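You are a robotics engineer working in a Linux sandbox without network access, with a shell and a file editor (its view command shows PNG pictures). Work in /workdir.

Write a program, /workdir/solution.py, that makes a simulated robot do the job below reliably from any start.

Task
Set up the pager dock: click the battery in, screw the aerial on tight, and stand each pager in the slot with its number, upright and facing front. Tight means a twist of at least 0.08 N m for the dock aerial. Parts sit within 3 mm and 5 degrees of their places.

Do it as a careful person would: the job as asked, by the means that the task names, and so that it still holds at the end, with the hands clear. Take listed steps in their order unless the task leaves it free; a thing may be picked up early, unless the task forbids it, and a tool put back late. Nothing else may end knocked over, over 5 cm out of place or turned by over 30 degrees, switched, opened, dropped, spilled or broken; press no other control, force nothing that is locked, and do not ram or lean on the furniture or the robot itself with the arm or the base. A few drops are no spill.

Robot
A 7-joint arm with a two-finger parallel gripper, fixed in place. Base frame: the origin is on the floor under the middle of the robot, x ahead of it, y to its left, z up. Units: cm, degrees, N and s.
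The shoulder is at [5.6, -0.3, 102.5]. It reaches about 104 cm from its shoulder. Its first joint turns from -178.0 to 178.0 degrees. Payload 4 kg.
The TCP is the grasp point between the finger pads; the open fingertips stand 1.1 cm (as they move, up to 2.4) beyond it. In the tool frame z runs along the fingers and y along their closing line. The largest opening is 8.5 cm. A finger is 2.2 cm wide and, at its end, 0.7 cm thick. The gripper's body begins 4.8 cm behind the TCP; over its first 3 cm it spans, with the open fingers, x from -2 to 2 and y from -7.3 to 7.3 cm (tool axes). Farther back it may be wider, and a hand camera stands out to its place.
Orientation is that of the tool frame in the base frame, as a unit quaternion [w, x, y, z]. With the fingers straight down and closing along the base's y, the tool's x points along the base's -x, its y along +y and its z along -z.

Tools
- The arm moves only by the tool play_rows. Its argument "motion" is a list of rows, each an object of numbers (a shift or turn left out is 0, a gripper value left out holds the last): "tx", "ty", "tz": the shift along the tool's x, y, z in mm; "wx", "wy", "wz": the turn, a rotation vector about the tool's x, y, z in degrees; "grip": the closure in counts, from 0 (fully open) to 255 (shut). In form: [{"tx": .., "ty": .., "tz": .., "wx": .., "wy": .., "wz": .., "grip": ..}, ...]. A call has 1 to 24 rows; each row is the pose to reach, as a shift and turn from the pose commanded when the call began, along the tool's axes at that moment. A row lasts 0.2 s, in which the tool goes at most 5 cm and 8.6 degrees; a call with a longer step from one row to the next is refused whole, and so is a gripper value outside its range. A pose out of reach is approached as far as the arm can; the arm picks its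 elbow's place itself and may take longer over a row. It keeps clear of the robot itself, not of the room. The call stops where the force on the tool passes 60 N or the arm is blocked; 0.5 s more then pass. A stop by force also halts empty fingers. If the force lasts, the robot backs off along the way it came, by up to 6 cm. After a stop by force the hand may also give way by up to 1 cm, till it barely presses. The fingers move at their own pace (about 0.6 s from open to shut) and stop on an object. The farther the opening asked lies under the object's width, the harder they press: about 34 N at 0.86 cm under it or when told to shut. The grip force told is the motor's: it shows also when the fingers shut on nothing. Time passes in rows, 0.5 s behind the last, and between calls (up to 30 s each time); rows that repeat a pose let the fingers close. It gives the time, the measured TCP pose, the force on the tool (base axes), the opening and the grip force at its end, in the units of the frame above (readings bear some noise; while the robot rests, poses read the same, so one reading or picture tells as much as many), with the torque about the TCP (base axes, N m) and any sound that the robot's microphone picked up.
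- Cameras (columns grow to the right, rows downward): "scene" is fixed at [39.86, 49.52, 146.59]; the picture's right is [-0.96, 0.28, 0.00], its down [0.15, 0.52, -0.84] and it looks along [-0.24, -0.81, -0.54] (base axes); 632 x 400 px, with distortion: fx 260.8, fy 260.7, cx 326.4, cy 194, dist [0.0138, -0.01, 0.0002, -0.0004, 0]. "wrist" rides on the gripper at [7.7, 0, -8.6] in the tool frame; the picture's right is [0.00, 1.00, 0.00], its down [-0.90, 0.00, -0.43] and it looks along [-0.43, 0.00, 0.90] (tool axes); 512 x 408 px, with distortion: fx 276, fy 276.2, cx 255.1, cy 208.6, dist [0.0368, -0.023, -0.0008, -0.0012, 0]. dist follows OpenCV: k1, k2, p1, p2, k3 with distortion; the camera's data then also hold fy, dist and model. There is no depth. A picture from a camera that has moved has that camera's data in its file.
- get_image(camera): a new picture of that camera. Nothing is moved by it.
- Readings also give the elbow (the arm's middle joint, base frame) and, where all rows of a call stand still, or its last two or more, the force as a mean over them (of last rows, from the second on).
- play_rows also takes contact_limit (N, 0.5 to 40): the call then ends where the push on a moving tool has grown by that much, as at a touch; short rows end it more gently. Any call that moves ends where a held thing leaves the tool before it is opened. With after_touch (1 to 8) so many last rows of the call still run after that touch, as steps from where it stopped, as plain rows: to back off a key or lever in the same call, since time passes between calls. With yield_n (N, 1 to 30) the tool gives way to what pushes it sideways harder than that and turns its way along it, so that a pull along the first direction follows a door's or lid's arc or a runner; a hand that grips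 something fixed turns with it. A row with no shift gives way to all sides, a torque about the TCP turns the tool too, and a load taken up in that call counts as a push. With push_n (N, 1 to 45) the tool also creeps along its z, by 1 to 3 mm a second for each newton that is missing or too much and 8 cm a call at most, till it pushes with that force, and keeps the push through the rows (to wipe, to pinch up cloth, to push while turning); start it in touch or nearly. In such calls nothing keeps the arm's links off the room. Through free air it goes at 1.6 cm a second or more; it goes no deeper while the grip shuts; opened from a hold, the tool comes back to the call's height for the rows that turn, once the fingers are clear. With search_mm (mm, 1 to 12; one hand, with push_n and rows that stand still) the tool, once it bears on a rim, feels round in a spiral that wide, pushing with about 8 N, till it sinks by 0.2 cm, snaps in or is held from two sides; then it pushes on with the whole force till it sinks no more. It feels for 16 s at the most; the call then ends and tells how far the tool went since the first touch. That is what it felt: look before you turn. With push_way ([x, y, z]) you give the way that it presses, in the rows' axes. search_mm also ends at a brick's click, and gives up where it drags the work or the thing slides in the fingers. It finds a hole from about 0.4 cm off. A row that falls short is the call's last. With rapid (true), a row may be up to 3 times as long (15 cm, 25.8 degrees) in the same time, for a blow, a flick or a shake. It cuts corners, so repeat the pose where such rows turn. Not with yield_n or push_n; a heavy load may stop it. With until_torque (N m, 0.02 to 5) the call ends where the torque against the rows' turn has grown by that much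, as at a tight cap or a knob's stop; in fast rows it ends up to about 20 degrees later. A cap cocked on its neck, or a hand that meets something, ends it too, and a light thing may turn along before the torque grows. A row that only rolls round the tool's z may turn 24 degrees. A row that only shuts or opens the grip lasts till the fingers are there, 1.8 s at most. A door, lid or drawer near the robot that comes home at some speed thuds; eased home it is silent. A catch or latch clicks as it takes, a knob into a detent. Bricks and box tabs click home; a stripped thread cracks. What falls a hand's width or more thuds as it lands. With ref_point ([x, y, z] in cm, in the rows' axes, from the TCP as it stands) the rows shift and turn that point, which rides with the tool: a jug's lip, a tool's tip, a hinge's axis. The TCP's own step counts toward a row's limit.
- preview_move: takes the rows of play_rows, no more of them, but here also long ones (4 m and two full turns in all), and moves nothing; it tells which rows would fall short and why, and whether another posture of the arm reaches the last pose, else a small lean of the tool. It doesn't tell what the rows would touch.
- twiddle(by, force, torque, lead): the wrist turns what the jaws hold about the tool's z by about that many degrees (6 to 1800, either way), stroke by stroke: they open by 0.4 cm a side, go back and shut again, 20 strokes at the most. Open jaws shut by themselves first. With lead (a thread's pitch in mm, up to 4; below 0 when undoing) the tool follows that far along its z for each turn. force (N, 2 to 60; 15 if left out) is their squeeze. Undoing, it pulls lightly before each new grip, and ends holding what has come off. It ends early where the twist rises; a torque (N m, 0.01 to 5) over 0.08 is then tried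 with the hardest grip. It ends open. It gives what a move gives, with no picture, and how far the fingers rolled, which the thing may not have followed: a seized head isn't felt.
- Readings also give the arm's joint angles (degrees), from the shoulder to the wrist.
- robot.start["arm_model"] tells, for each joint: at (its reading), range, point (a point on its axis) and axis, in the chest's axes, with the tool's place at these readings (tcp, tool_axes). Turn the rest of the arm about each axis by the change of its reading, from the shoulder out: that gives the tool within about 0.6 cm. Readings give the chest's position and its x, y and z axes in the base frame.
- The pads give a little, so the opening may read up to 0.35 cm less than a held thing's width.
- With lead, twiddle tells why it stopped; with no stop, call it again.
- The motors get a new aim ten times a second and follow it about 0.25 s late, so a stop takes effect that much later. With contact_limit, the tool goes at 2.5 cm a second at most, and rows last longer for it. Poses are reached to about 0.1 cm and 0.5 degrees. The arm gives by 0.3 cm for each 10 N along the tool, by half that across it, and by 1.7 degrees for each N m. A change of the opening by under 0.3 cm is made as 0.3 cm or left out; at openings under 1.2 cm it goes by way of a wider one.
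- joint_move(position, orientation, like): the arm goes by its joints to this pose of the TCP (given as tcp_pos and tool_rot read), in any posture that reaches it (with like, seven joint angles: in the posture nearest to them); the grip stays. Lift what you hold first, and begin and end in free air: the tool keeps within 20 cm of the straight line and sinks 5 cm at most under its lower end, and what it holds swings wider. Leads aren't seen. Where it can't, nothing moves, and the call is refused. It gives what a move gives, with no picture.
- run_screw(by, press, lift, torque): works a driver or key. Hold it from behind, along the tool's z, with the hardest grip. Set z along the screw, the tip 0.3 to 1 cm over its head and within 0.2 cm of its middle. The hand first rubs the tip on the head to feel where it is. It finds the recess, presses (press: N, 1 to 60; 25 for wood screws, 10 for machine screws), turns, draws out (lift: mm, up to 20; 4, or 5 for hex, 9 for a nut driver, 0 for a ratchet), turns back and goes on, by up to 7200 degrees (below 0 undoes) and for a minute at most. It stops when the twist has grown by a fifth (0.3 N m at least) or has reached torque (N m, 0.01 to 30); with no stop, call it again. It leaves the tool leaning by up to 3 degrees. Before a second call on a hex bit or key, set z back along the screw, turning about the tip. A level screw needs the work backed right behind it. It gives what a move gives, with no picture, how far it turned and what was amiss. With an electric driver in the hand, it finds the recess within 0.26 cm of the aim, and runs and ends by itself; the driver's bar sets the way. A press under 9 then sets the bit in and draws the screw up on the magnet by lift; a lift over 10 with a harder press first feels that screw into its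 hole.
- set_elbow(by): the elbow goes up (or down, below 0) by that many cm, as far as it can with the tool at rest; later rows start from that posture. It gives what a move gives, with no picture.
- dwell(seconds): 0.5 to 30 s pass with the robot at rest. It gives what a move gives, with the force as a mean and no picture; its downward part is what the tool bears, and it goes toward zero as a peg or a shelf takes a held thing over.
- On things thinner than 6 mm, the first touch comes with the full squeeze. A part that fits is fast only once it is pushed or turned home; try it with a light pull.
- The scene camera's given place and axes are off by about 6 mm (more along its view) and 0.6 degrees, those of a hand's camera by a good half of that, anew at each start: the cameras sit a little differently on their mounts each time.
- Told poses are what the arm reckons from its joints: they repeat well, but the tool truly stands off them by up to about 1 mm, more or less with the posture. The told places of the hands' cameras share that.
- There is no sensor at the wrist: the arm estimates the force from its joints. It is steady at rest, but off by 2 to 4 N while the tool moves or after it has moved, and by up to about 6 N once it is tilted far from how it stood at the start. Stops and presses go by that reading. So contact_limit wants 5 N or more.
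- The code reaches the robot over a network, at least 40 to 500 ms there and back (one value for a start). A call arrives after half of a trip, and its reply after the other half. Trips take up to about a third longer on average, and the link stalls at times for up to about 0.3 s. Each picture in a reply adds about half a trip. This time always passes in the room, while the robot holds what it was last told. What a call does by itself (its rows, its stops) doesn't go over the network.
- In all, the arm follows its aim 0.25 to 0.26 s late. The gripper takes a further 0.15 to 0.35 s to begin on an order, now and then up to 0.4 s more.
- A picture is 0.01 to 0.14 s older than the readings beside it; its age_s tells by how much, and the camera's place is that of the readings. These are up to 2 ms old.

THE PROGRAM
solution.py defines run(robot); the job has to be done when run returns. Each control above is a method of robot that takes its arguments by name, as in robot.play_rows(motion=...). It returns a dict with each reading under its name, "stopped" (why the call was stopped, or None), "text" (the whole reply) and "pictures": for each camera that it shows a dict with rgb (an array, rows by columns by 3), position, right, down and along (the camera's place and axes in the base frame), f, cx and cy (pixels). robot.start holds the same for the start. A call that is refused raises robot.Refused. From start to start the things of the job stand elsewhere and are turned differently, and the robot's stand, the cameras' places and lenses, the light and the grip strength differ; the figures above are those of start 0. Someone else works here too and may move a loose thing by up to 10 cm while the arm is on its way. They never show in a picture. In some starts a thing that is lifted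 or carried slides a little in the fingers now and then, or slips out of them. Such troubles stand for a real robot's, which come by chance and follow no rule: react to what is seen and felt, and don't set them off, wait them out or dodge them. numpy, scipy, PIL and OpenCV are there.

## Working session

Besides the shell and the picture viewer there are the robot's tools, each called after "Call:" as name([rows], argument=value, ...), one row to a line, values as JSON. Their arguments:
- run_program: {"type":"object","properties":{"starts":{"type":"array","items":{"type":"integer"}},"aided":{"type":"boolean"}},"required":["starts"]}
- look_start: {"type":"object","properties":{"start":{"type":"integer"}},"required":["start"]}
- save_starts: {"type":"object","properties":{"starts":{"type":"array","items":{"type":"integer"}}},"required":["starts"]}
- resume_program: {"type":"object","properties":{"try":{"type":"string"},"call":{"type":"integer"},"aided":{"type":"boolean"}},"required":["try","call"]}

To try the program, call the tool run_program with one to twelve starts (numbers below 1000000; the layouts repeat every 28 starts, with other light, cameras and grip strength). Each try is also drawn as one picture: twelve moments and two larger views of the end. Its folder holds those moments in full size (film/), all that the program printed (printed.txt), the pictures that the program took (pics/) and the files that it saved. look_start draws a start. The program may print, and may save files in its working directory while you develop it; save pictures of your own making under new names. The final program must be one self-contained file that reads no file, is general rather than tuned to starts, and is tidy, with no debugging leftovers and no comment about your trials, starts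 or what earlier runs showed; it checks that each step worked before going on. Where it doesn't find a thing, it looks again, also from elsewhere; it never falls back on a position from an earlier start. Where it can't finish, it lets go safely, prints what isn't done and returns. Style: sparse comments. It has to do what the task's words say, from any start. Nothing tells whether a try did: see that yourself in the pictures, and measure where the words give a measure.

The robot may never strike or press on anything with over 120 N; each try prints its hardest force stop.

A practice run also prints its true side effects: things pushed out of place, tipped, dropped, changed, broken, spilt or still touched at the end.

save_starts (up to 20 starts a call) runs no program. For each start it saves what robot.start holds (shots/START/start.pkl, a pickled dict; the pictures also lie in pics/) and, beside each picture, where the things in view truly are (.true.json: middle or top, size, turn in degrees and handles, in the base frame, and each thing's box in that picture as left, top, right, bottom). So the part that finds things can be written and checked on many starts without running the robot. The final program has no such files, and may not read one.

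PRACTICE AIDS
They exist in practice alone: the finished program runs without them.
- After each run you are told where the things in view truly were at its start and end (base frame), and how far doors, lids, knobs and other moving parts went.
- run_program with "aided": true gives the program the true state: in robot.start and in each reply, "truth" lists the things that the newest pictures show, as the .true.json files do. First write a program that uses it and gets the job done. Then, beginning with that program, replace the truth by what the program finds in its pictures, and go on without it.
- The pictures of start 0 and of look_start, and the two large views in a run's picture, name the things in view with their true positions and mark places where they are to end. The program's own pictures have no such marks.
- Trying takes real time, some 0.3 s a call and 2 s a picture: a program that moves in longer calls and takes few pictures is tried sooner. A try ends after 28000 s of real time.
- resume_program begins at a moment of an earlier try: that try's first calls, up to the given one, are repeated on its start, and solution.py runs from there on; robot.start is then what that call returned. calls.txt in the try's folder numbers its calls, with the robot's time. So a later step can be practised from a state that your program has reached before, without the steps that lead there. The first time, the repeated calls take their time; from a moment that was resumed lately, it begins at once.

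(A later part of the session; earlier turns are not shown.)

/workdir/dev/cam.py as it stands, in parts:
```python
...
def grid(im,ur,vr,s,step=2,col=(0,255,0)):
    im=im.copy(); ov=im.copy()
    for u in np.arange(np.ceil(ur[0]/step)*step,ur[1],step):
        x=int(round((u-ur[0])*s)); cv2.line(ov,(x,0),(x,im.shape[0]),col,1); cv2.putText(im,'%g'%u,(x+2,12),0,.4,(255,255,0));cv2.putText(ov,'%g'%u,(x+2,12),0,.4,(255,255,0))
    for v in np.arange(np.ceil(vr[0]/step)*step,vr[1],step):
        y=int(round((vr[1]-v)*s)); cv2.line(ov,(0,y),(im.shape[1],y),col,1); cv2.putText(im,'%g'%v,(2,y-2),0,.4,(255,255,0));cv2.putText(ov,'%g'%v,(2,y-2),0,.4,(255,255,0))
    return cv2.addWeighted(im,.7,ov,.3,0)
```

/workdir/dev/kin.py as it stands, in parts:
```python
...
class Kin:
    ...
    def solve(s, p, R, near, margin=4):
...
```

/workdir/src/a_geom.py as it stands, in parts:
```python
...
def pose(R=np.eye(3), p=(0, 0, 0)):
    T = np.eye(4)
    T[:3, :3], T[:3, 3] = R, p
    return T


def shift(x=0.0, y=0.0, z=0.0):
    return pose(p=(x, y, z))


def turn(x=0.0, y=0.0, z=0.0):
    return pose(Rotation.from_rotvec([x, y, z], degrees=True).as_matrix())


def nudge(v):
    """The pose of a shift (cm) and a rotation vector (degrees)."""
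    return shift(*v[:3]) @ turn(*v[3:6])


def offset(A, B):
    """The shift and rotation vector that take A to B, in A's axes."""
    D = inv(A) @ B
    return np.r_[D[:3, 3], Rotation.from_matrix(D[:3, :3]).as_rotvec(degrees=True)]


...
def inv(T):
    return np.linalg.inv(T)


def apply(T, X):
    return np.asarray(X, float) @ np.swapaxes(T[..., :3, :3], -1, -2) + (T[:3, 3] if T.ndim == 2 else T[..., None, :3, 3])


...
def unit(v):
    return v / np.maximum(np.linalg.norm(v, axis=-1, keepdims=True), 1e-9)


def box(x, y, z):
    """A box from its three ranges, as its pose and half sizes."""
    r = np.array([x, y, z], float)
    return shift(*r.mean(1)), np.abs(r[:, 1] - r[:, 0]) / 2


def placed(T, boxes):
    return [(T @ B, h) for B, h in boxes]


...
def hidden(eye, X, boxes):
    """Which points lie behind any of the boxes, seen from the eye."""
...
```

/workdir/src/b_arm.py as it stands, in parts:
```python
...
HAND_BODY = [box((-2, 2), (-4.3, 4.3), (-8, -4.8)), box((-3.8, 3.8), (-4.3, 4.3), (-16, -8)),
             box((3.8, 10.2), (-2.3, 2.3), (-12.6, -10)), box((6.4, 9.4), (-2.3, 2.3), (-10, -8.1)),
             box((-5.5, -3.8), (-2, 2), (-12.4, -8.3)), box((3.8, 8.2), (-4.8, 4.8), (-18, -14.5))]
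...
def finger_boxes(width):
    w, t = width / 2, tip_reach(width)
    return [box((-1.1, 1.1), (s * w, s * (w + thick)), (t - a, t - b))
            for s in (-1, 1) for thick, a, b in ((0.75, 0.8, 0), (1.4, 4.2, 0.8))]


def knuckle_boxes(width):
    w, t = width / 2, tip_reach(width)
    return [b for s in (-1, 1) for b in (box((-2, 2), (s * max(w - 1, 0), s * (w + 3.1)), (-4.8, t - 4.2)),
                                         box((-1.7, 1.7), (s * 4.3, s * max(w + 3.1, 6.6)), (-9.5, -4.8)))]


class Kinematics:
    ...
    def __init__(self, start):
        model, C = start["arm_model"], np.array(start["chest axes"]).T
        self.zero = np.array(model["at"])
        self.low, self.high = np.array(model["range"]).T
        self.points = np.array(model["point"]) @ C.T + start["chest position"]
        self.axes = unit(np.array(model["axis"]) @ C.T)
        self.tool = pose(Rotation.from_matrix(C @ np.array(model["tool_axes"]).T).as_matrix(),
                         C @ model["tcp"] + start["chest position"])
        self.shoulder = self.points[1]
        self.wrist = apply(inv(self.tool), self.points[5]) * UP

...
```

View /tmp/a.png

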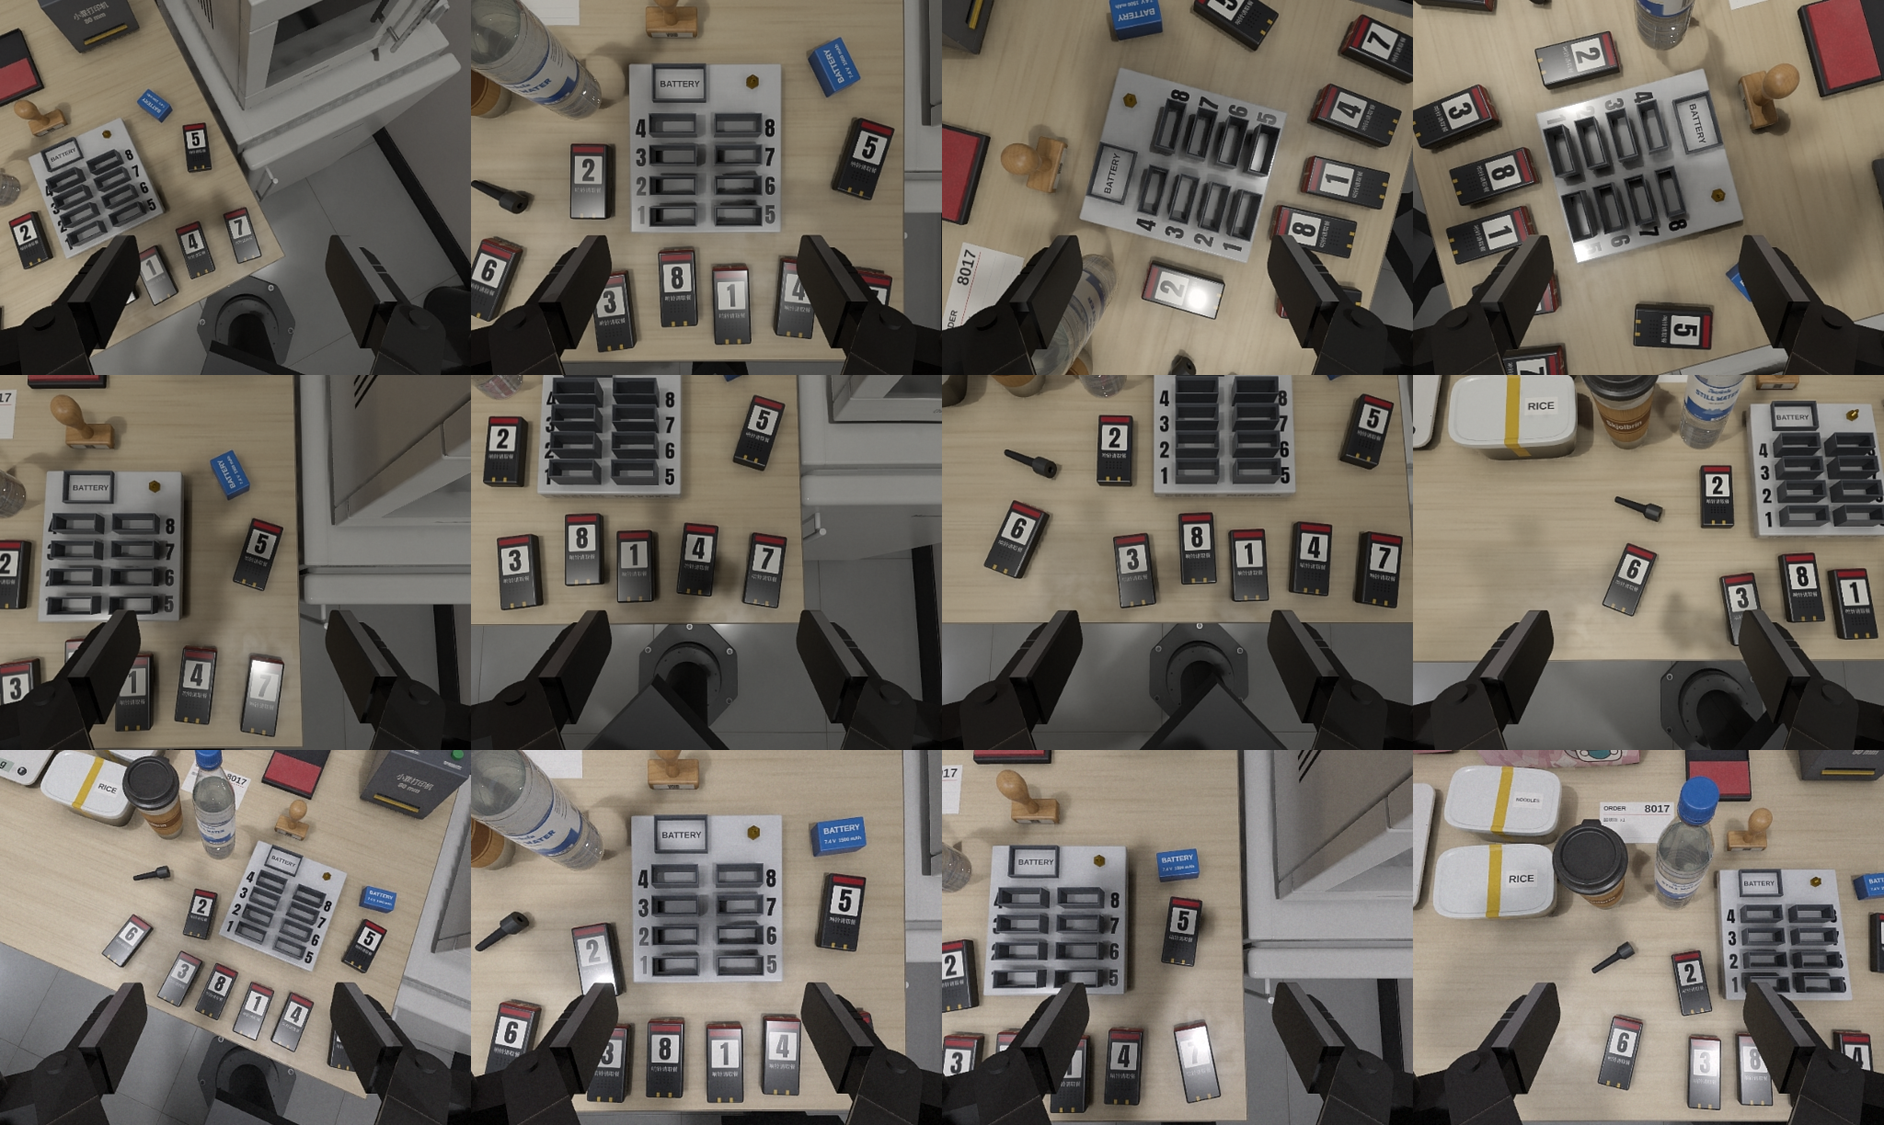

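```bash
cd /workdir && cat > src/c_view.py <<'E'
# ---------------------------------------------------------------- pictures and edge fitting

GREY, RED, BLUE, YELLOW = range(4)
CHANNELS = np.array([[0.3, 0.5, 0.2], [1, -1, 0], [-1, 0, 1], [0.5, 0.5, -1]], np.float32)


class View:
    """A picture with its camera's pose, and the boxes (the hand) that stand in its way."""

    def __init__(self, picture, mount=np.eye(4), blockers=()):
        self.rgb = np.asarray(picture["rgb"])[..., :3]
        self.told = pose(np.array([picture["right"], picture["down"], picture["along"]]).T, picture["position"])
        self.cam, self.blockers = self.told @ mount, list(blockers)
        self.K = np.array([[picture["f"], 0, picture["cx"]], [0, picture.get("fy", picture["f"]), picture["cy"]], [0, 0, 1]])
        self.dist = np.array(picture.get("dist", np.zeros(5)), float)
        level = np.percentile(self.rgb[::4, ::4, 1], 75) + 5
        self.colour = cv2.GaussianBlur(self.rgb.astype(np.float32) / np.float32(level), (0, 0), 0.6)
        self.layers = self.colour @ CHANNELS.T

    @property
    def eye(self):
        return self.cam[:3, 3]

    def project(self, X, cam=None):
        cam = self.cam if cam is None else cam
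        Y = (X - cam[:3, 3]) @ cam[:3, :3]
        x, y = np.clip(np.moveaxis(Y[..., :2] / np.maximum(Y[..., 2:], 1e-3), -1, 0), -1.6, 1.6)
        k1, k2, p1, p2, k3 = self.dist
        r = np.minimum(x * x + y * y, 2.2)
        g = 1 + r * (k1 + r * (k2 + r * k3))
        uv = np.stack([x * g + 2 * p1 * x * y + p2 * (r + 2 * x * x), y * g + p1 * (r + 2 * y * y) + 2 * p2 * x * y], -1)
        return np.where(Y[..., 2:] > 1, uv * np.diag(self.K)[:2] + self.K[:2, 2], -999.0)

    def rays(self, uv):
        xy = cv2.undistortPoints(np.reshape(uv, (-1, 1, 2)).astype(float), self.K, self.dist)[:, 0]
        return unit(np.c_[xy, np.ones(len(xy))] @ self.cam[:3, :3].T)

    def on_level(self, uv, z):
        d = self.rays(uv)
        return self.eye + d * (z - self.eye[2]) / np.minimum(d[:, 2:], -1e-3)

    def inside(self, uv, margin=2):
        return ((uv >= margin) & (uv <= np.array(self.rgb.shape[1::-1]) - 1 - margin)).all(-1)

    def sees(self, X, others=()):
        return self.inside(self.project(X)) & ~hidden(self.eye, X, self.blockers + list(others))

    def sample(self, image, uv):
        uv = uv.astype(np.float32)
        return cv2.remap(image, uv[..., 0], uv[..., 1], cv2.INTER_LINEAR, borderMode=cv2.BORDER_REPLICATE)

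    def patch(self, T, xs, ys, image=None):
        """The picture laid flat on the x-y plane of T."""
        X = np.stack([*np.meshgrid(xs, ys), np.zeros((len(ys), len(xs)))], -1)
        return self.sample(self.layers if image is None else image, self.project(apply(T, X)))


def outline(corners, channel, sign, step=0.3, inset=0.2):
    """Edge samples round a polygon; the channel is higher (sign 1) or lower (sign -1) within."""
    corners, rows = np.array(corners, float), []
    for a, b in zip(corners, np.roll(corners, -1, 0)):
        t, length = unit(b - a), np.linalg.norm(b - a)
        inward = corners.mean(0) - a
        inward = sign * unit(inward - t * (inward @ t))
        for s in np.linspace(inset, length - inset, max(2, int(length / step))):
            rows.append(np.r_[a + s * t, t, inward, channel])
    return np.array(rows)


def rectangle(x, y, z):
    return [(x[0], y[0], z), (x[1], y[0], z), (x[1], y[1], z), (x[0], y[1], z)]


def ring(radius, z, n, phase=0.0):
    a = np.radians(phase + np.arange(n) * 360 / n)
    return np.c_[radius * np.cos(a), radius * np.sin(a), np.full(n, z)]


class Shape:
    """Printed edges (marks) and candidate edges (rims) that show where dark solids end."""

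    def __init__(self, marks=None, rims=None, solids=()):
        self.marks, self.rims = [np.zeros((0, 10)) if e is None else e for e in (marks, rims)]
        self.edges, self.solids = np.r_[self.marks, self.rims], list(solids)

    def visible(self, view, T, others):
        """The indices of the edge samples to be seen, with their pixels and normals towards the high side."""
        E = self.edges
        X = apply(T, E[:, :3])
        uv = view.project(X)
        along = unit(view.project(X + 0.05 * E[:, 3:6] @ T[:3, :3].T) - uv)
        normal = along[:, ::-1] * [1, -1]
        side = ((view.project(X + 0.05 * E[:, 6:9] @ T[:3, :3].T) - uv) * normal).sum(1)
        solids = placed(T, self.solids)
        keep = view.inside(uv, 4) & ~hidden(view.eye, X + 0.12 * unit(view.eye - X), solids + view.blockers + list(others))
        rim = np.flatnonzero(keep & (np.arange(len(E)) >= len(self.marks)))
        if len(rim):
            dark = [[hidden(view.eye, view.eye + 500 * view.rays(uv[rim] + s * d * normal[rim]), solids + list(others))
                     for d in (0.4, 2.0)] for s in (1, -1)]
            side[rim] = np.all(dark[1], 0) * 1.0 * ~np.any(dark[0], 0) - np.all(dark[0], 0) * 1.0 * ~np.any(dark[1], 0)
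        index = np.flatnonzero(keep & (side != 0))
        return index, uv[index], normal[index] * np.sign(side[index])[:, None]


def match_edges(view, shape, T, reach, others=()):
    """For each edge sample in view: its index, the pixel of the picture's edge, its normal and its strength."""
    index, uv, normal = shape.visible(view, T, others)
    if not len(index):
        return index, uv, normal, np.zeros(0)
    s = np.arange(-reach - 1.5, reach + 1.6, 0.5)
    rows = np.arange(len(index))
    line = uv[:, None] + s[:, None] * normal[:, None]
    profile = sum(view.sample(view.layers, line + k * (normal[:, ::-1] * [1, -1])[:, None]) for k in (-1, 0, 1)) / 3
    profile = profile[rows, :, shape.edges[index, 9].astype(int)]
    slope, s = profile[:, 4:] - profile[:, :-4], s[2:-2]
    peak = (slope[:, 1:-1] >= slope[:, :-2]) & (slope[:, 1:-1] > slope[:, 2:])
    merit = np.sqrt(np.maximum(slope[:, 1:-1], 0)) * peak * (1 - 0.5 * (s[1:-1] / reach) ** 2)
    k = merit.argmax(1) + 1
    a, b, c = slope[rows, k - 1], slope[rows, k], slope[rows, k + 1]
    at = s[k] + 0.5 * np.clip(0.5 * (c - a) / np.maximum(2 * b - a - c, 1e-6), -1, 1)
    return index, uv + at[:, None] * normal, normal, np.where(merit.max(1) > 0, b, 0)


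def fit(jobs, slack, reaches=(6, 4, 3, 2, 2)):
    """Fits parameters so that shapes meet the pictures' edges.

    A job is (view, shape, other solids, function from the parameters to the shape's and the camera's pose).
    Gives the parameters and the share of the edge samples that then agree.
    """
    slack = np.array(slack, float)
    v, share = np.zeros(len(slack)), 0.0
    for reach in reaches:
        found = []
        for view, shape, others, poses in jobs:
            T, cam = poses(v)
            index, uv, normal, strength = match_edges(view, shape, view.cam @ inv(cam) @ T, reach, others)
            found.append((view, poses, shape.edges[index, :3], uv, normal, np.clip(strength / 0.05 - 0.5, 0, 1)))
        trust = np.concatenate([f[-1] for f in found])
        if trust.sum() < 8:
            return v, 0.0

        def misses(v):
            return np.concatenate([((view.project(apply(poses(v)[0], X), poses(v)[1]) - uv) * normal).sum(1)
                                   for view, poses, X, uv, normal, _ in found])

        r = misses(v)
        J = np.stack([(misses(v + e) - r) / 0.01 for e in 0.01 * np.eye(len(v))], 1)
        step = np.zeros(len(v))
        for scale in np.geomspace(reach, max(reach / 5, 0.45), 6):
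            w = trust / (1 + ((r + J @ step) / scale) ** 2) ** 2
            step = np.linalg.solve(J.T @ (J * w[:, None]) + np.diag(slack ** -2), -J.T @ (w * r) - v / slack ** 2)
        v = v + step
        share = float(np.mean((np.abs(r + J @ step) < 1.0) * trust))
    return v, share


E
cat > dev/lib.py <<'E'
import pickle,glob,sys,time
from PIL import Image
for f in sorted(glob.glob('/workdir/src/[a-z]_*.py')): exec(compile(open(f).read(),f,'exec'))
def reading_pose(l):
    q=l['tool_rot']; return pose(Rotation.from_quat(q[1:]+q[:1]).as_matrix(),l['tcp_pos'])
def load(run):
    d=pickle.load(open(f'/workdir/runs/{run}/shots.pkl','rb'))
    st,S=d if isinstance(d,tuple) else (None,d[7:17])
    V=[];tr={}
    for tag,cam,r,l in S:
        if cam!='wrist': continue
        T=reading_pose(l); w=l['width']
        v=View(r['pictures'][cam],blockers=placed(T,[(B,h+.25) for B,h in finger_boxes(w)+knuckle_boxes(w)+HAND_BODY[:1]])); v.tool=T; v.tag=tag; v.width=w; V.append(v)
        for t in r.get('truth',[]): tr[t['name']]=t
    return st,V,tr
def draw(view,items,sc=2,gam=.7):
    im=cv2.resize((255*(view.rgb/255.)**gam).astype(np.uint8),None,fx=sc,fy=sc,interpolation=cv2.INTER_CUBIC)
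    for uv,col in items:
        for p in uv: cv2.circle(im,tuple(np.round(((p+.5)*sc-.5)*4).astype(int)),3,col,-1,cv2.LINE_AA,2)
    return im
def save(ims,name='/tmp/a.png',cols=2):
    h=max(i.shape[0] for i in ims);w=max(i.shape[1] for i in ims)
    M=np.zeros((h*((len(ims)+cols-1)//cols),w*cols,3),np.uint8)
    for k,i in enumerate(ims): M[(k//cols)*h:(k//cols)*h+i.shape[0],(k%cols)*w:(k%cols)*w+i.shape[1]]=i
    Image.fromarray(M).save(name)
RUNS=['005_start8','006_start1','006_start2','006_start7','006_start14','006_start15']
E
cat > dev/fitdock.py <<'E'
from lib import *
from scipy.optimize import least_squares
names='h0 sx y0 pitch ox oy ix iy top bx by box boy bix biy btop nx ny nr nz'.split()
g0=np.array([2.0,3.6,-7.8,3.4,2.6,1.07,2.42,.9,4.4,-3.1,7.55,3.15,2.15,2.85,1.85,2.8,5.5,7.7,.8,2.3])
def tube(cx,cy,ox,oy,ix,iy,z0,z1,n):
    S=[box((cx-ox,cx-ix),(cy-oy,cy+oy),(z0,z1)),box((cx+ix,cx+ox),(cy-oy,cy+oy),(z0,z1)),box((cx-ox,cx+ox),(cy-oy,cy-iy),(z0,z1)),box((cx-ox,cx+ox),(cy+iy,cy+oy),(z0,z1))]
    E=[]
    for (a,b) in ((ox,oy),(ix,iy)):
        for z in (z0,z1):
            c=np.array(rectangle((cx-a,cx+a),(cy-b,cy+b),z))
            for k in range(4):
                p,q=c[k],c[(k+1)%4]
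                for s in np.linspace(.12,.88,n[k%2]): E.append(np.r_[p+s*(q-p),unit(q-p),0,0,0,0])
    return S,np.array(E)
def shape(g):
    h0,sx,y0,pitch,ox,oy,ix,iy,top,bx,by,bo,boy,bix,biy,btop,nx,ny,nr,nz=g
    P=[tube(s*sx,y0+k*pitch,ox,oy,ix,iy,h0,top,(7,4)) for s in (-1,1) for k in range(4)]+[tube(bx,by,bo,boy,bix,biy,h0,btop,(12,9))]
    c=ring(nr,(nz+h0)/2,6,30)+[nx,ny,0]; M=[]
    for k in range(6):
        p,q=c[k],c[(k+1)%6]
        for s in (.3,.5,.7): M.append(np.r_[p+s*(q-p),unit(q-p),unit(c.mean(0)-(p+q)/2),YELLOW])
    return Shape(np.array(M),np.concatenate([p[1] for p in P]),sum([p[0] for p in P],[]))
data=[]
for run in RUNS:
    st,V,tr=load(run); d=tr['pager dock']; D=shift(d['centre'][0],d['centre'][1],90.9)@turn(z=d['yaw'])
    sh=shape(g0)
    v,share=fit([(w,sh,[],lambda v,w=w:(D@nudge(np.r_[v[:3],0,0,v[3]]),w.told@nudge(v[4:]))) for w in V],[.3,.3,.1,.3,.1,.1,.1,.1,.1,.1],(8,6,4,3,2,2))
    print(run,np.round(v,2),round(share,2)); data.append([V,D,v])
x=np.r_[g0,0,np.concatenate([d[2] for d in data])]; G=len(g0)+1
for it in range(4):
    sh=shape(x[:G-1]); found=[]
    for k,(V,D,_) in enumerate(data):
        v=x[G+10*k:G+10*k+10]
        for w in V:
            w.cam=w.told@nudge(v[4:]); i,uv,n,s=match_edges(w,sh,D@nudge(np.r_[v[:3],0,0,v[3]]),2); ok=s>.05
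            if ok.sum()>20: found.append((k,w,i[ok],uv[ok],n[ok]))
    def res(x):
        E=shape(x[:G-1]).edges; out=[]
        for k,w,i,uv,n in found:
            v=x[G+10*k:G+10*k+10]; D=data[k][1]
            out.append(((w.project(apply(D@nudge(np.r_[v[:3],0,0,v[3]]),E[i,:3]),w.told@nudge(v[4:]))-uv)*n).sum(1)+x[G-1])
        P=x[G:].reshape(-1,10)
        return np.concatenate(out+[(x[:G-1]-g0)*.3,np.full(400,(x[8]-4.4)*5),np.tile(P[:,:4].ravel()*1.,20),P[:,4:].ravel()])
    x=least_squares(res,x,loss='cauchy',f_scale=.4,max_nfev=8).x
    print(dict(zip(names+['bias'],np.round(x[:G],3).tolist())))
print(np.round(x[G:].reshape(-1,10),2)); r=res(x); print(np.median(np.abs(r)))
pickle.dump(x[G:].reshape(-1,10),open('cal.pkl','wb'))
ims=[]
for k,j in ((0,5),(0,9),(1,1),(4,4)):
    V,D,_=data[k]; w=V[j]; v=x[G+10*k:G+10*k+10]; i,uv,n=sh.visible(w,D@nudge(np.r_[v[:3],0,0,v[3]]),[]); ims.append(draw(w,[(uv,(0,255,0))],1.8))
save(ims)
E
cd dev; time python3 fitdock.py
```

```text
005_start8 [-0.01 -0.14 -0.14 -0.07  0.   -0.23  0.21  0.22 -0.11  0.15] 0.51
006_start1 [ 0.07  0.1   0.36 -0.21  0.1   0.    0.32 -0.16  0.06  0.17] 0.71
006_start2 [ 0.05  0.04  0.03 -0.2   0.14  0.17 -0.19 -0.2  -0.12 -0.07] 0.73
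006_start7 [ 0.07 -0.02  0.14 -0.34  0.26 -0.1   0.29  0.16  0.26 -0.2 ] 0.71
006_start14 [ 0.02  0.03  0.16 -0.11 -0.08  0.11  0.25 -0.06 -0.07  0.15] 0.75
006_start15 [ 0.05  0.05 -0.16 -0.17  0.13 -0.23 -0.27 -0.03 -0.04  0.06] 0.75
{'h0': 2.25, 'sx': 3.603, 'y0': -7.769, 'pitch': 3.404, 'ox': 2.586, 'oy': 1.07, 'ix': 2.315, 'iy': 0.814, 'top': 4.399, 'bx': -3.008, 'by': 7.547, 'box': 3.123, 'boy': 2.128, 'bix': 2.806, 'biy': 1.811, 'btop': 2.901, 'nx': 5.495, 'ny': 7.746, 'nr': 0.758, 'nz': 2.669, 'bias': -0.108}
{'h0': 2.268, 'sx': 3.602, 'y0': -7.769, 'pitch': 3.404, 'ox': 2.582, 'oy': 1.064, 'ix': 2.312, 'iy': 0.808, 'top': 4.399, 'bx': -3.004, 'by': 7.542, 'box': 3.119, 'boy': 2.121, 'bix': 2.808, 'biy': 1.812, 'btop': 2.908, 'nx': 5.497, 'ny': 7.735, 'nr': 0.768, 'nz': 2.741, 'bias': -0.064}
{'h0': 2.267, 'sx': 3.602, 'y0': -7.769, 'pitch': 3.404, 'ox': 2.582, 'oy': 1.063, 'ix': 2.312, 'iy': 0.808, 'top': 4.399, 'bx': -3.004, 'by': 7.544, 'box': 3.119, 'boy': 2.119, 'bix': 2.808, 'biy': 1.811, 'btop': 2.907, 'nx': 5.496, 'ny': 7.734, 'nr': 0.768, 'nz': 2.749, 'bias': -0.061}
{'h0': 2.267, 'sx': 3.602, 'y0': -7.77, 'pitch': 3.404, 'ox': 2.581, 'oy': 1.063, 'ix': 2.312, 'iy': 0.809, 'top': 4.399, 'bx': -3.004, 'by': 7.543, 'box': 3.119, 'boy': 2.119, 'bix': 2.809, 'biy': 1.811, 'btop': 2.906, 'nx': 5.496, 'ny': 7.734, 'nr': 0.769, 'nz': 2.749, 'bias': -0.057}
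[[-0.   -0.02 -0.28 -0.01  0.   -0.36  0.28  0.26 -0.04  0.25]
 [ 0.05  0.06 -0.01 -0.1   0.09 -0.04  0.64 -0.26  0.08  0.19]
 [ 0.01 -0.01 -0.03  0.    0.16  0.15 -0.18 -0.23 -0.15 -0.1 ]
 [ 0.04 -0.04 -0.26 -0.12  0.15 -0.08  0.67  0.19  0.45 -0.22]
 [-0.02 -0.   -0.08  0.01 -0.15  0.12  0.46 -0.06  0.03  0.17]
 [ 0.    0.01 -0.09  0.01  0.15 -0.25 -0.41 -0.04 -0.08  0.03]]
0.23880978790132595
real	0m48.734s
user	0m53.358s
sys	0m0.544s
```

View /tmp/a.png

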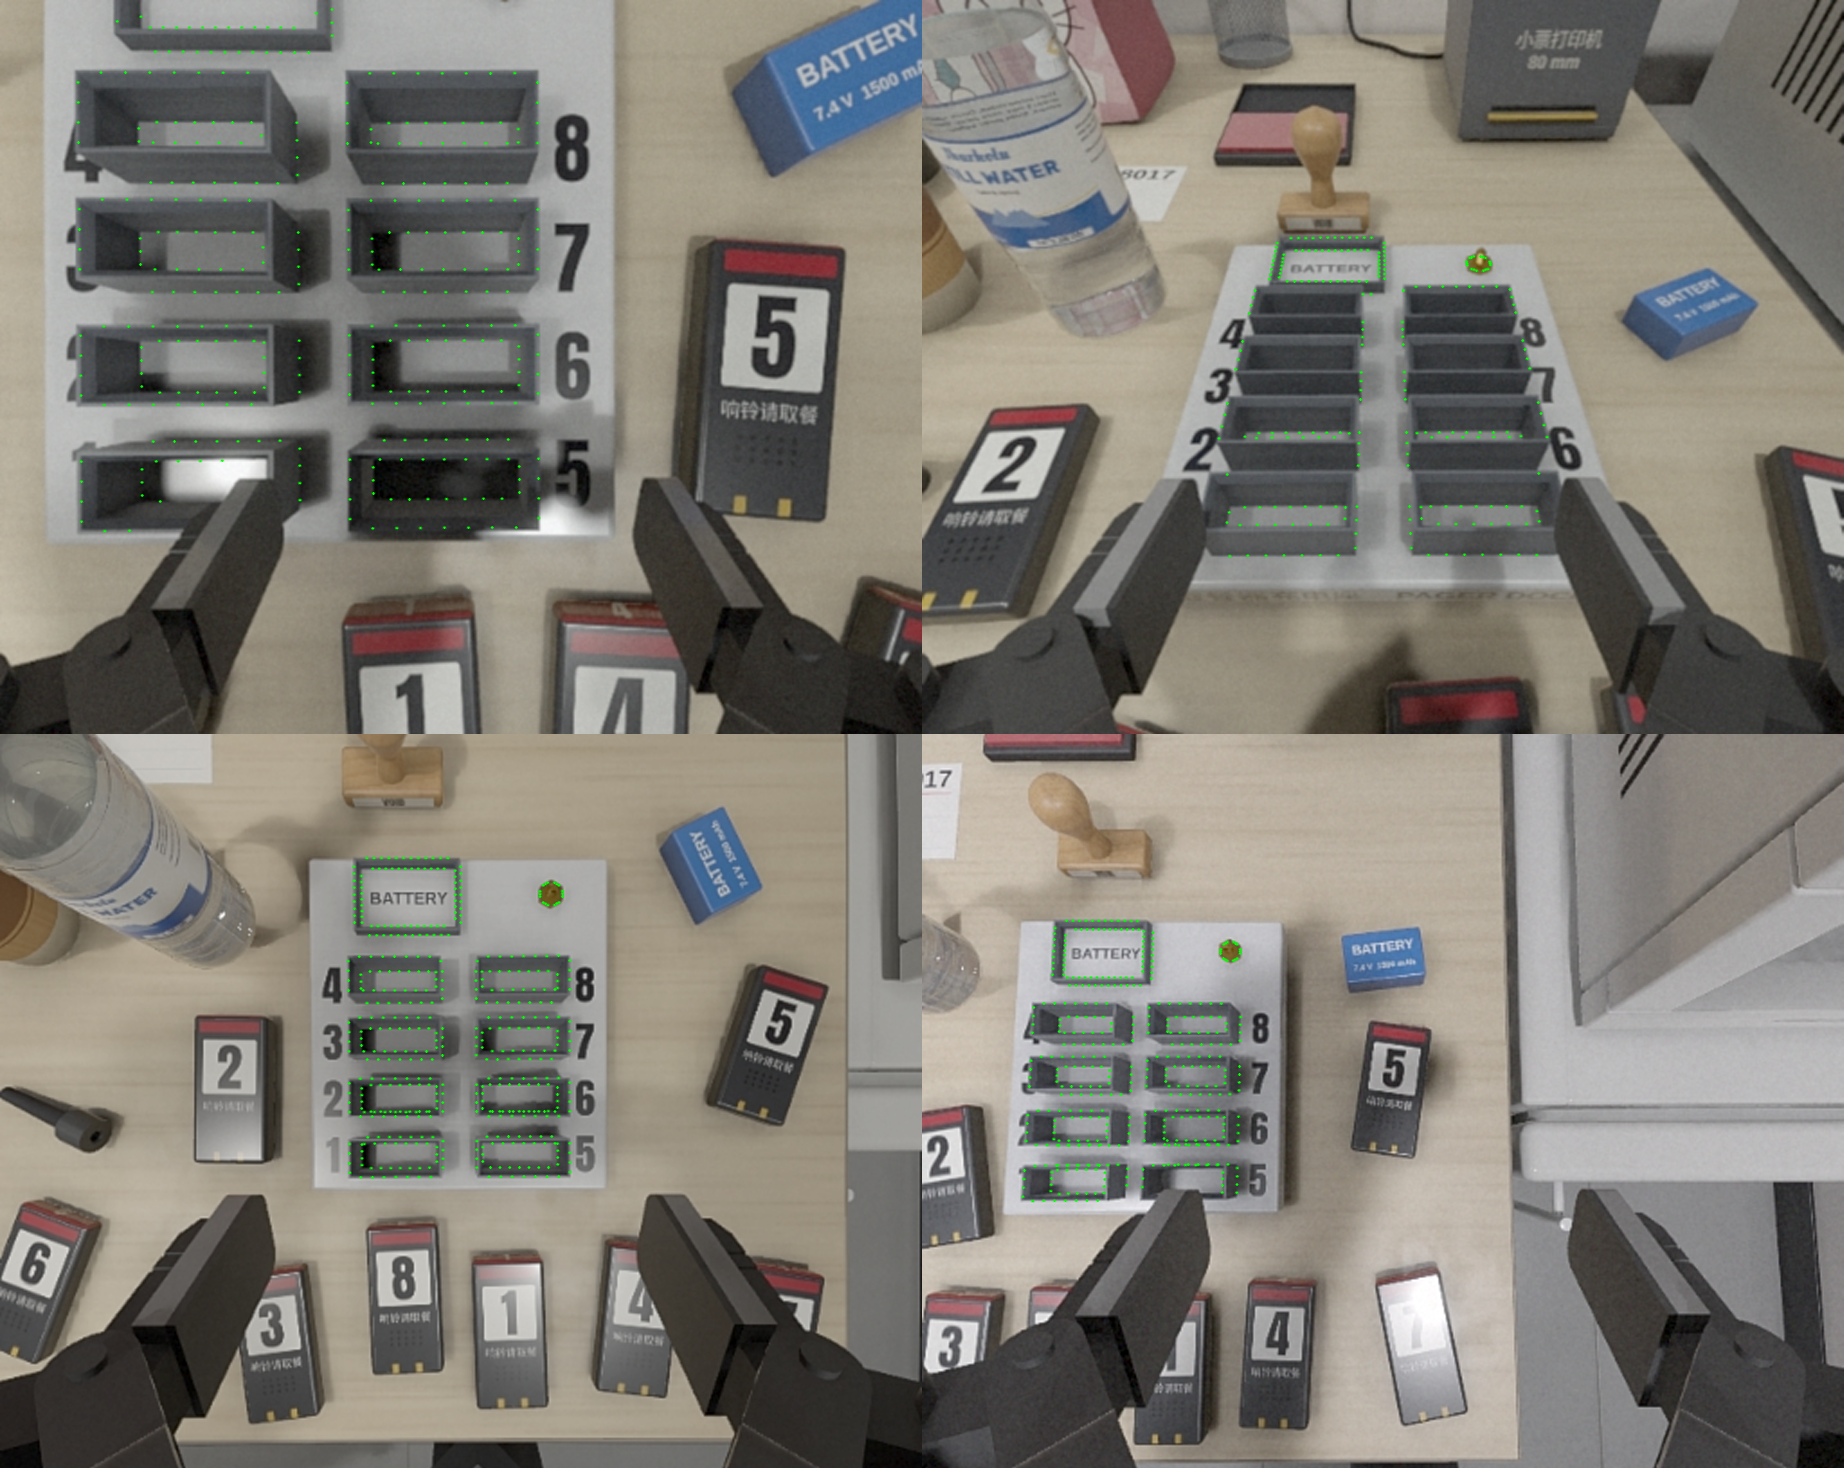

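```bash
cd /workdir/dev; cat > fitfing.py <<'E'
from lib import *
from scipy.optimize import least_squares
src=open('fitdock.py').read(); exec(src[src.index('names='):src.index('data=[]')])
g0=np.array([2.2,3.6,-7.8,3.4,2.58,1.06,2.31,.81,4.4,-3.0,7.5,3.12,2.12,2.81,1.81,2.9,5.5,7.7,.77,2.7])
def fing(f,w=8.5):
    hx,tip,dy,hx2=f; E=[]
    for s in (-1,1):
        y=s*(w/2+dy)
        for z in np.linspace(-2.0,.3,12): E.append([-hx,y,z,0,0,1,-1,0,0,0])
        for x in np.linspace(-.5,.5,6): E.append([x,y,tip,1,0,0,0,0,1,0])
        for k in np.linspace(.15,.5,4): E.append([hx2,y+s*k,tip,0,1,0,0,0,1,0])
    return Shape(np.array(E))
f0=np.array([1.1,1.1,0,.7])
cal=pickle.load(open('cal.pkl','rb')); data=[]
for run in RUNS:
    st,V,tr=load(run); d=tr['pager dock']; D=shift(d['centre'][0],d['centre'][1],90.9)@turn(z=d['yaw']); data.append([V,D])
x=np.r_[g0,0,f0,cal.ravel()]; G=len(g0)+5; ng=len(g0)
for it in range(4):
    sh=shape(x[:ng]); fs=fing(x[ng+1:G]); found=[]
    for k,(V,D) in enumerate(data):
        v=x[G+10*k:G+10*k+10]
        for w in V:
            w.cam=w.told@nudge(v[4:]); i,uv,n,s=match_edges(w,sh,D@nudge(np.r_[v[:3],0,0,v[3]]),2); ok=s>.05
            if ok.sum()>20: found.append((k,w,i[ok],uv[ok],n[ok],0))
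            b,w.blockers=w.blockers,[]; i,uv,n,s=match_edges(w,fs,w.tool,[8,5,3,2][it]); ok=s>.05; w.blockers=b
            found.append((k,w,i[ok],uv[ok],n[ok],1))
    def res(x):
        E=[shape(x[:ng]).edges,fing(x[ng+1:G]).edges]; out=[]
        for k,w,i,uv,n,f in found:
            v=x[G+10*k:G+10*k+10]; T=w.tool if f else data[k][1]@nudge(np.r_[v[:3],0,0,v[3]])
            out.append(((w.project(apply(T,E[f][i,:3]),w.told@nudge(v[4:]))-uv)*n).sum(1)+x[ng])
        P=x[G:].reshape(-1,10); res.out=out
        return np.concatenate(out+[(x[:ng]-g0)*.3,(x[ng+1:G]-f0),np.full(400,(x[8]-4.4)*5),np.tile(P[:,:4].ravel()*3.,40),P[:,4:].ravel()])
    x=least_squares(res,x,loss='cauchy',f_scale=[2,1,.4,.4][it],max_nfev=8).x
print(dict(zip(names+['bias','hx','tip','dy','hx2'],np.round(x[:G],3).tolist())))
print(np.round(x[G:].reshape(-1,10),2)); r=res(x); print([np.median(np.abs(np.concatenate([o for o,f in zip(res.out,found) if f[-1]==j]))) for j in (0,1)])
pickle.dump(x[G:].reshape(-1,10),open('cal2.pkl','wb'))
ims=[]
for k,j in ((1,1),(4,1)):
    w=data[k][0][j]; w.blockers=[]; i,uv,n=fing(x[ng+1:G]).visible(w,w.tool,[]); ims.append(draw(w,[(uv,(0,255,0))],4,.5)[950:1400,300:1750])
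save(ims,cols=1)
E
time python3 fitfing.py
```

```text
{'h0': 2.24, 'sx': 3.603, 'y0': -7.763, 'pitch': 3.405, 'ox': 2.577, 'oy': 1.058, 'ix': 2.315, 'iy': 0.814, 'top': 4.392, 'bx': -3.003, 'by': 7.559, 'box': 3.119, 'boy': 2.12, 'bix': 2.812, 'biy': 1.814, 'btop': 2.876, 'nx': 5.5, 'ny': 7.742, 'nr': 0.769, 'nz': 2.753, 'bias': -0.049, 'hx': 1.992, 'tip': 2.158, 'dy': 0.49, 'hx2': 0.178}
[[ 0.03  0.02 -0.2   0.01  0.04 -0.41  0.21  0.25 -0.04  0.23]
 [ 0.05  0.05  0.03 -0.05  0.12  0.04  0.64 -0.14  0.04  0.16]
 [ 0.02 -0.01 -0.06  0.01  0.19  0.16 -0.13 -0.2  -0.18 -0.11]
 [ 0.04 -0.05 -0.08 -0.04  0.24 -0.12  0.52  0.15  0.31 -0.27]
 [-0.02 -0.01 -0.09  0.01 -0.14  0.16  0.51  0.    0.02  0.18]
 [-0.    0.   -0.01  0.    0.11 -0.28 -0.47 -0.08 -0.03  0.05]]
[np.float64(0.2718656673478689), np.float64(0.3473595372386902)]
real	0m50.290s
user	0m54.875s
sys	0m0.538s
```

View /tmp/a.png

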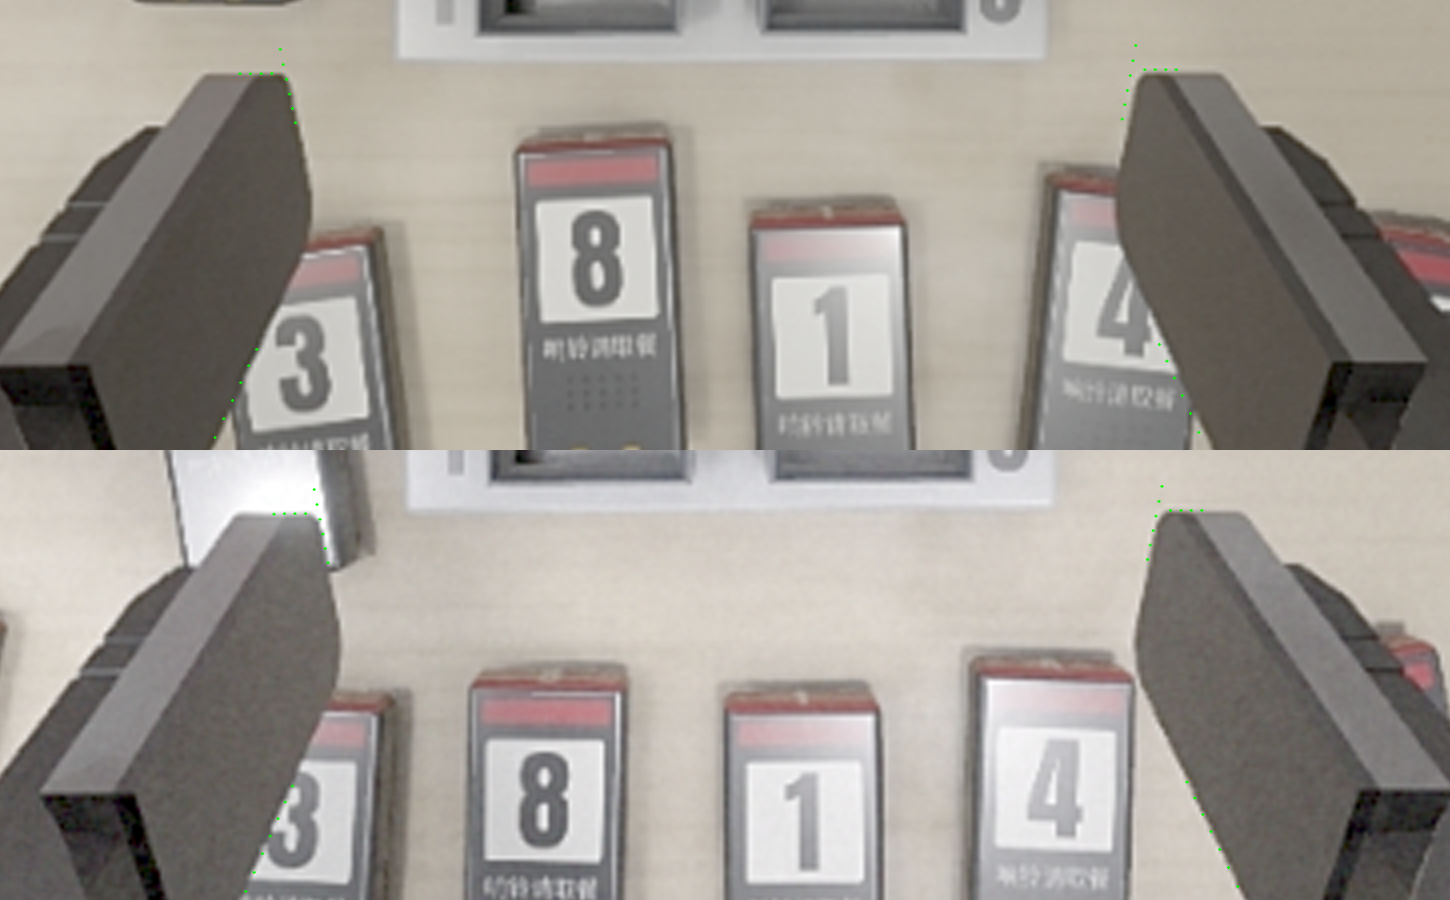

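```bash
cd /workdir/dev; cat > t.py <<'E'
from lib import *
from cam import grid
cal=pickle.load(open('cal.pkl','rb')); ims=[]
for k in (1,2,4,5):
    st,V,tr=load(RUNS[k]); w=V[1]; w.cam=w.told@nudge(cal[k][4:])
    print(np.round(inv(w.tool)@w.told,3)[:3].ravel())
    for s in (-1,1):
        T=w.tool@pose([[1,0,0],[0,0,-1],[0,1,0]],(0,s*4.25,0))
        im=w.patch(T,np.arange(-2,2.6,.01),np.arange(2,-3.5,-.01),w.rgb); im=(255*(im/255.)**.45).astype(np.uint8)
        ims.append(grid(im,(-2,2.6),(-3.5,2),100,1))
save(ims,cols=4)
E
python3 t.py
```

```text
[-1.000e-03 -9.030e-01 -4.290e-01  7.712e+00  1.000e+00 -1.000e-03
 -1.000e-03  4.200e-02  0.000e+00 -4.290e-01  9.040e-01 -8.718e+00]
[-3.000e-03 -9.030e-01 -4.300e-01  7.707e+00  1.000e+00 -3.000e-03
  0.000e+00  3.000e-02 -2.000e-03 -4.300e-01  9.030e-01 -8.689e+00]
[-0.    -0.903 -0.429  7.71   1.    -0.     0.    -0.043 -0.    -0.429
  0.903 -8.709]
[ 1.000e-03 -9.030e-01 -4.290e-01  7.742e+00  1.000e+00  0.000e+00
  1.000e-03  4.600e-02 -0.000e+00 -4.290e-01  9.030e-01 -8.725e+00]
```

View /tmp/a.png

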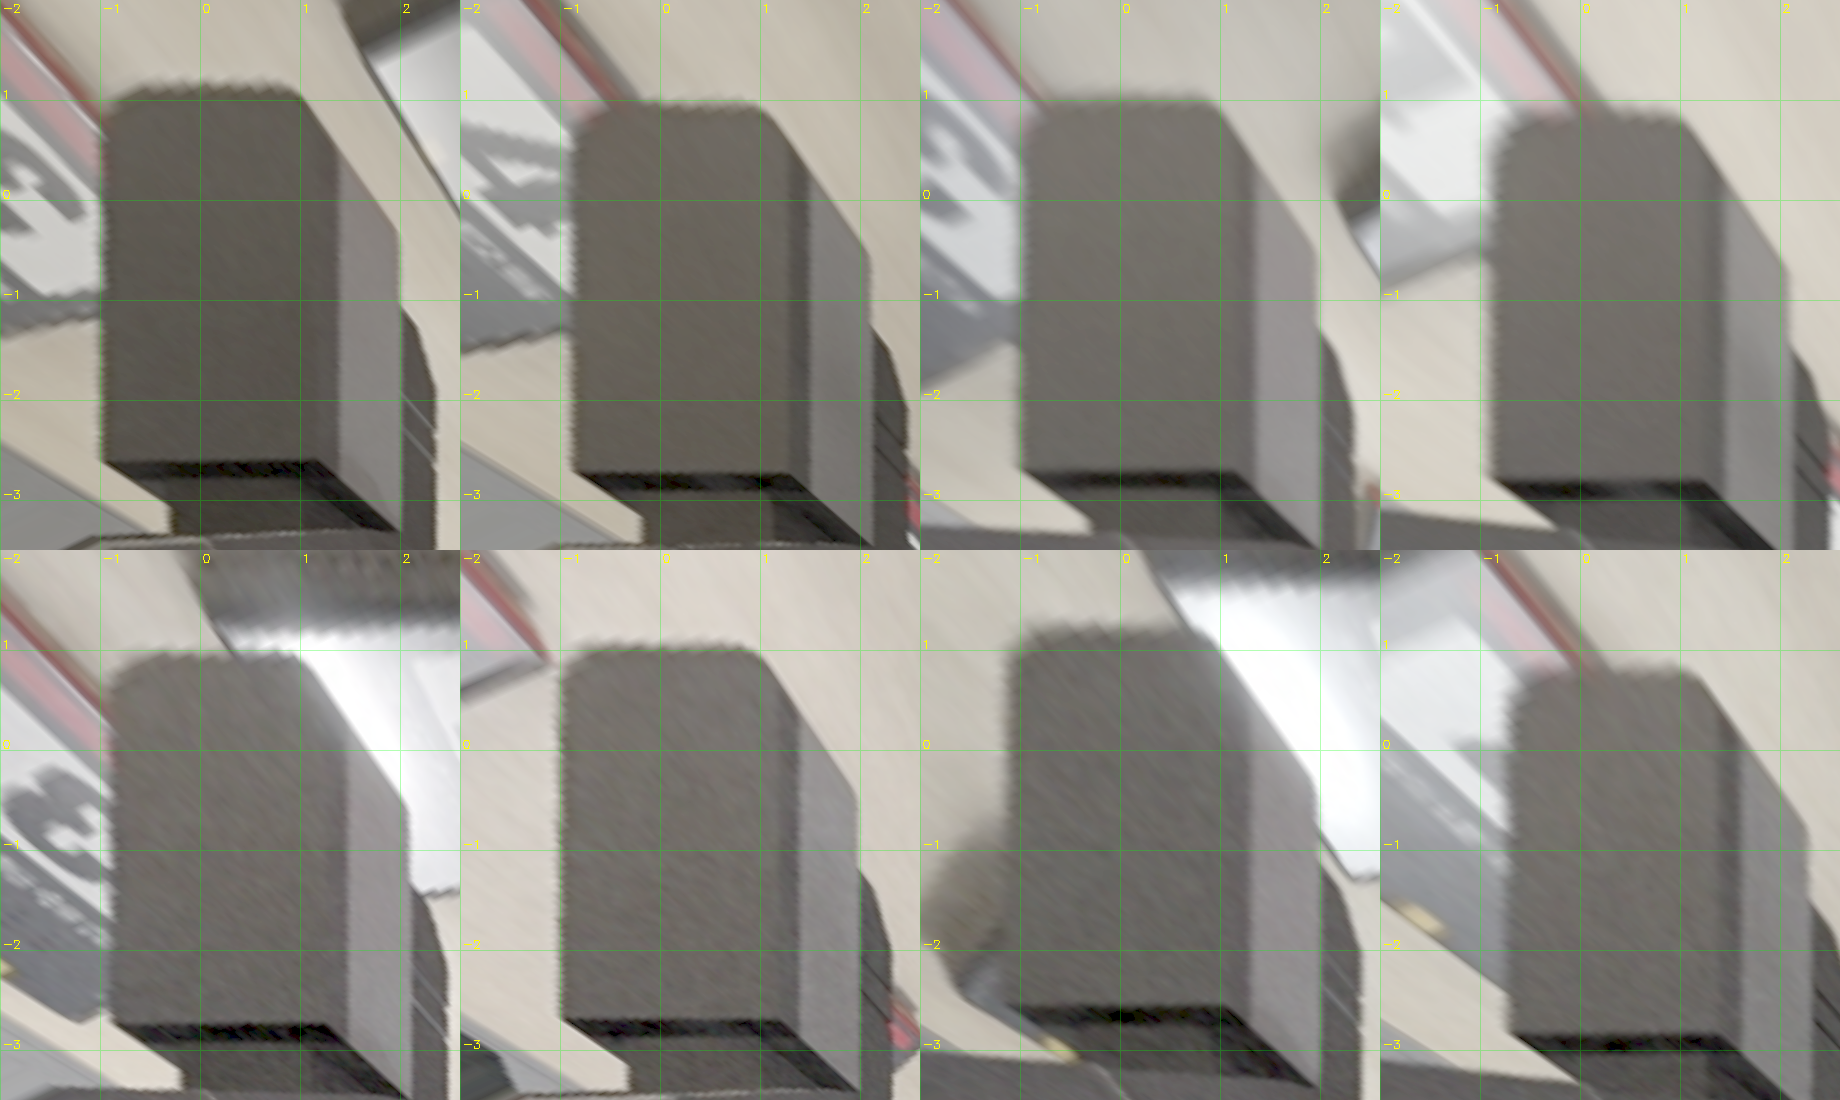

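```bash
cd /workdir/dev; python3 - <<'E'
s=open('lib.py').read()
s=s.replace("T=reading_pose(l); w=l['width']","T=View(r['pictures'][cam]).told@inv(NOM); w=l['width']")
s=s.replace("def load(run):","NOM=pose(Rotation.from_matrix([[0,-.9033,-.429],[1,0,0],[0,-.429,.9033]]).as_matrix(),(7.7,0,-8.7))\ndef load(run):")
open('lib.py','w').write(s)
s=open('fitfing.py').read()
s=s.replace("hx,tip,dy,hx2=f; E=[]","_,tip,dy,hx2=f; E=[]; hx=1.1").replace("f0=np.array([1.1,1.1,0,.7])","f0=np.array([1.1,1.1,0.06,.9])").replace("np.linspace(-2.0,.3,12)","np.linspace(-2.4,.5,14)").replace("np.linspace(.15,.5,4)","np.linspace(.2,.55,4)")
s=s.replace("range(4):\n    sh=","range(5):\n    sh=").replace("[8,5,3,2][it]","[9,7,5,3,2][it]").replace("[2,1,.4,.4][it]","[3,2,1,.4,.4][it]")
open('fitfing.py','w').write(s)
E
python3 - <<'E'
import sys; sys.path.insert(0,'/workdir/dev')
from lib import *
M=[]
for s in range(28):
    d=pickle.load(open(f'/workdir/shots/{s}/start.pkl','rb')); M.append(offset(NOM,inv(reading_pose(d))@View(d['pictures']['wrist']).told))
print(np.round(np.median(M,0),3),np.round(np.std(M,0),3))
E
time python3 fitfing.py
```

```text
[ 0.01   0.009  0.009 -0.086 -0.03  -0.011] [0.02  0.026 0.077 0.069 0.058 0.065]
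{'h0': 2.236, 'sx': 3.603, 'y0': -7.768, 'pitch': 3.404, 'ox': 2.58, 'oy': 1.061, 'ix': 2.313, 'iy': 0.81, 'top': 4.391, 'bx': -3.003, 'by': 7.55, 'box': 3.122, 'boy': 2.123, 'bix': 2.809, 'biy': 1.811, 'btop': 2.875, 'nx': 5.497, 'ny': 7.734, 'nr': 0.766, 'nz': 2.737, 'bias': -0.077, 'hx': 1.1, 'tip': 1.164, 'dy': 0.043, 'hx2': 0.865}
[[ 0.05 -0.01 -0.18  0.03  0.06 -0.38  0.19  0.25 -0.03  0.19]
 [ 0.05  0.06  0.03 -0.06  0.08  0.02  0.62 -0.17  0.09  0.17]
 [ 0.01 -0.01 -0.09 -0.01  0.15  0.12 -0.1  -0.27 -0.14 -0.08]
 [ 0.04 -0.04 -0.07 -0.04  0.2  -0.13  0.52  0.13  0.36 -0.26]
 [-0.03 -0.01 -0.07  0.01 -0.17  0.15  0.49 -0.01  0.06  0.18]
 [-0.    0.01 -0.05  0.01  0.11 -0.24 -0.42 -0.03 -0.02  0.05]]
[np.float64(0.26422671010991405), np.float64(0.09339158425726846)]
real	0m54.049s
user	0m59.011s
sys	0m0.577s
```

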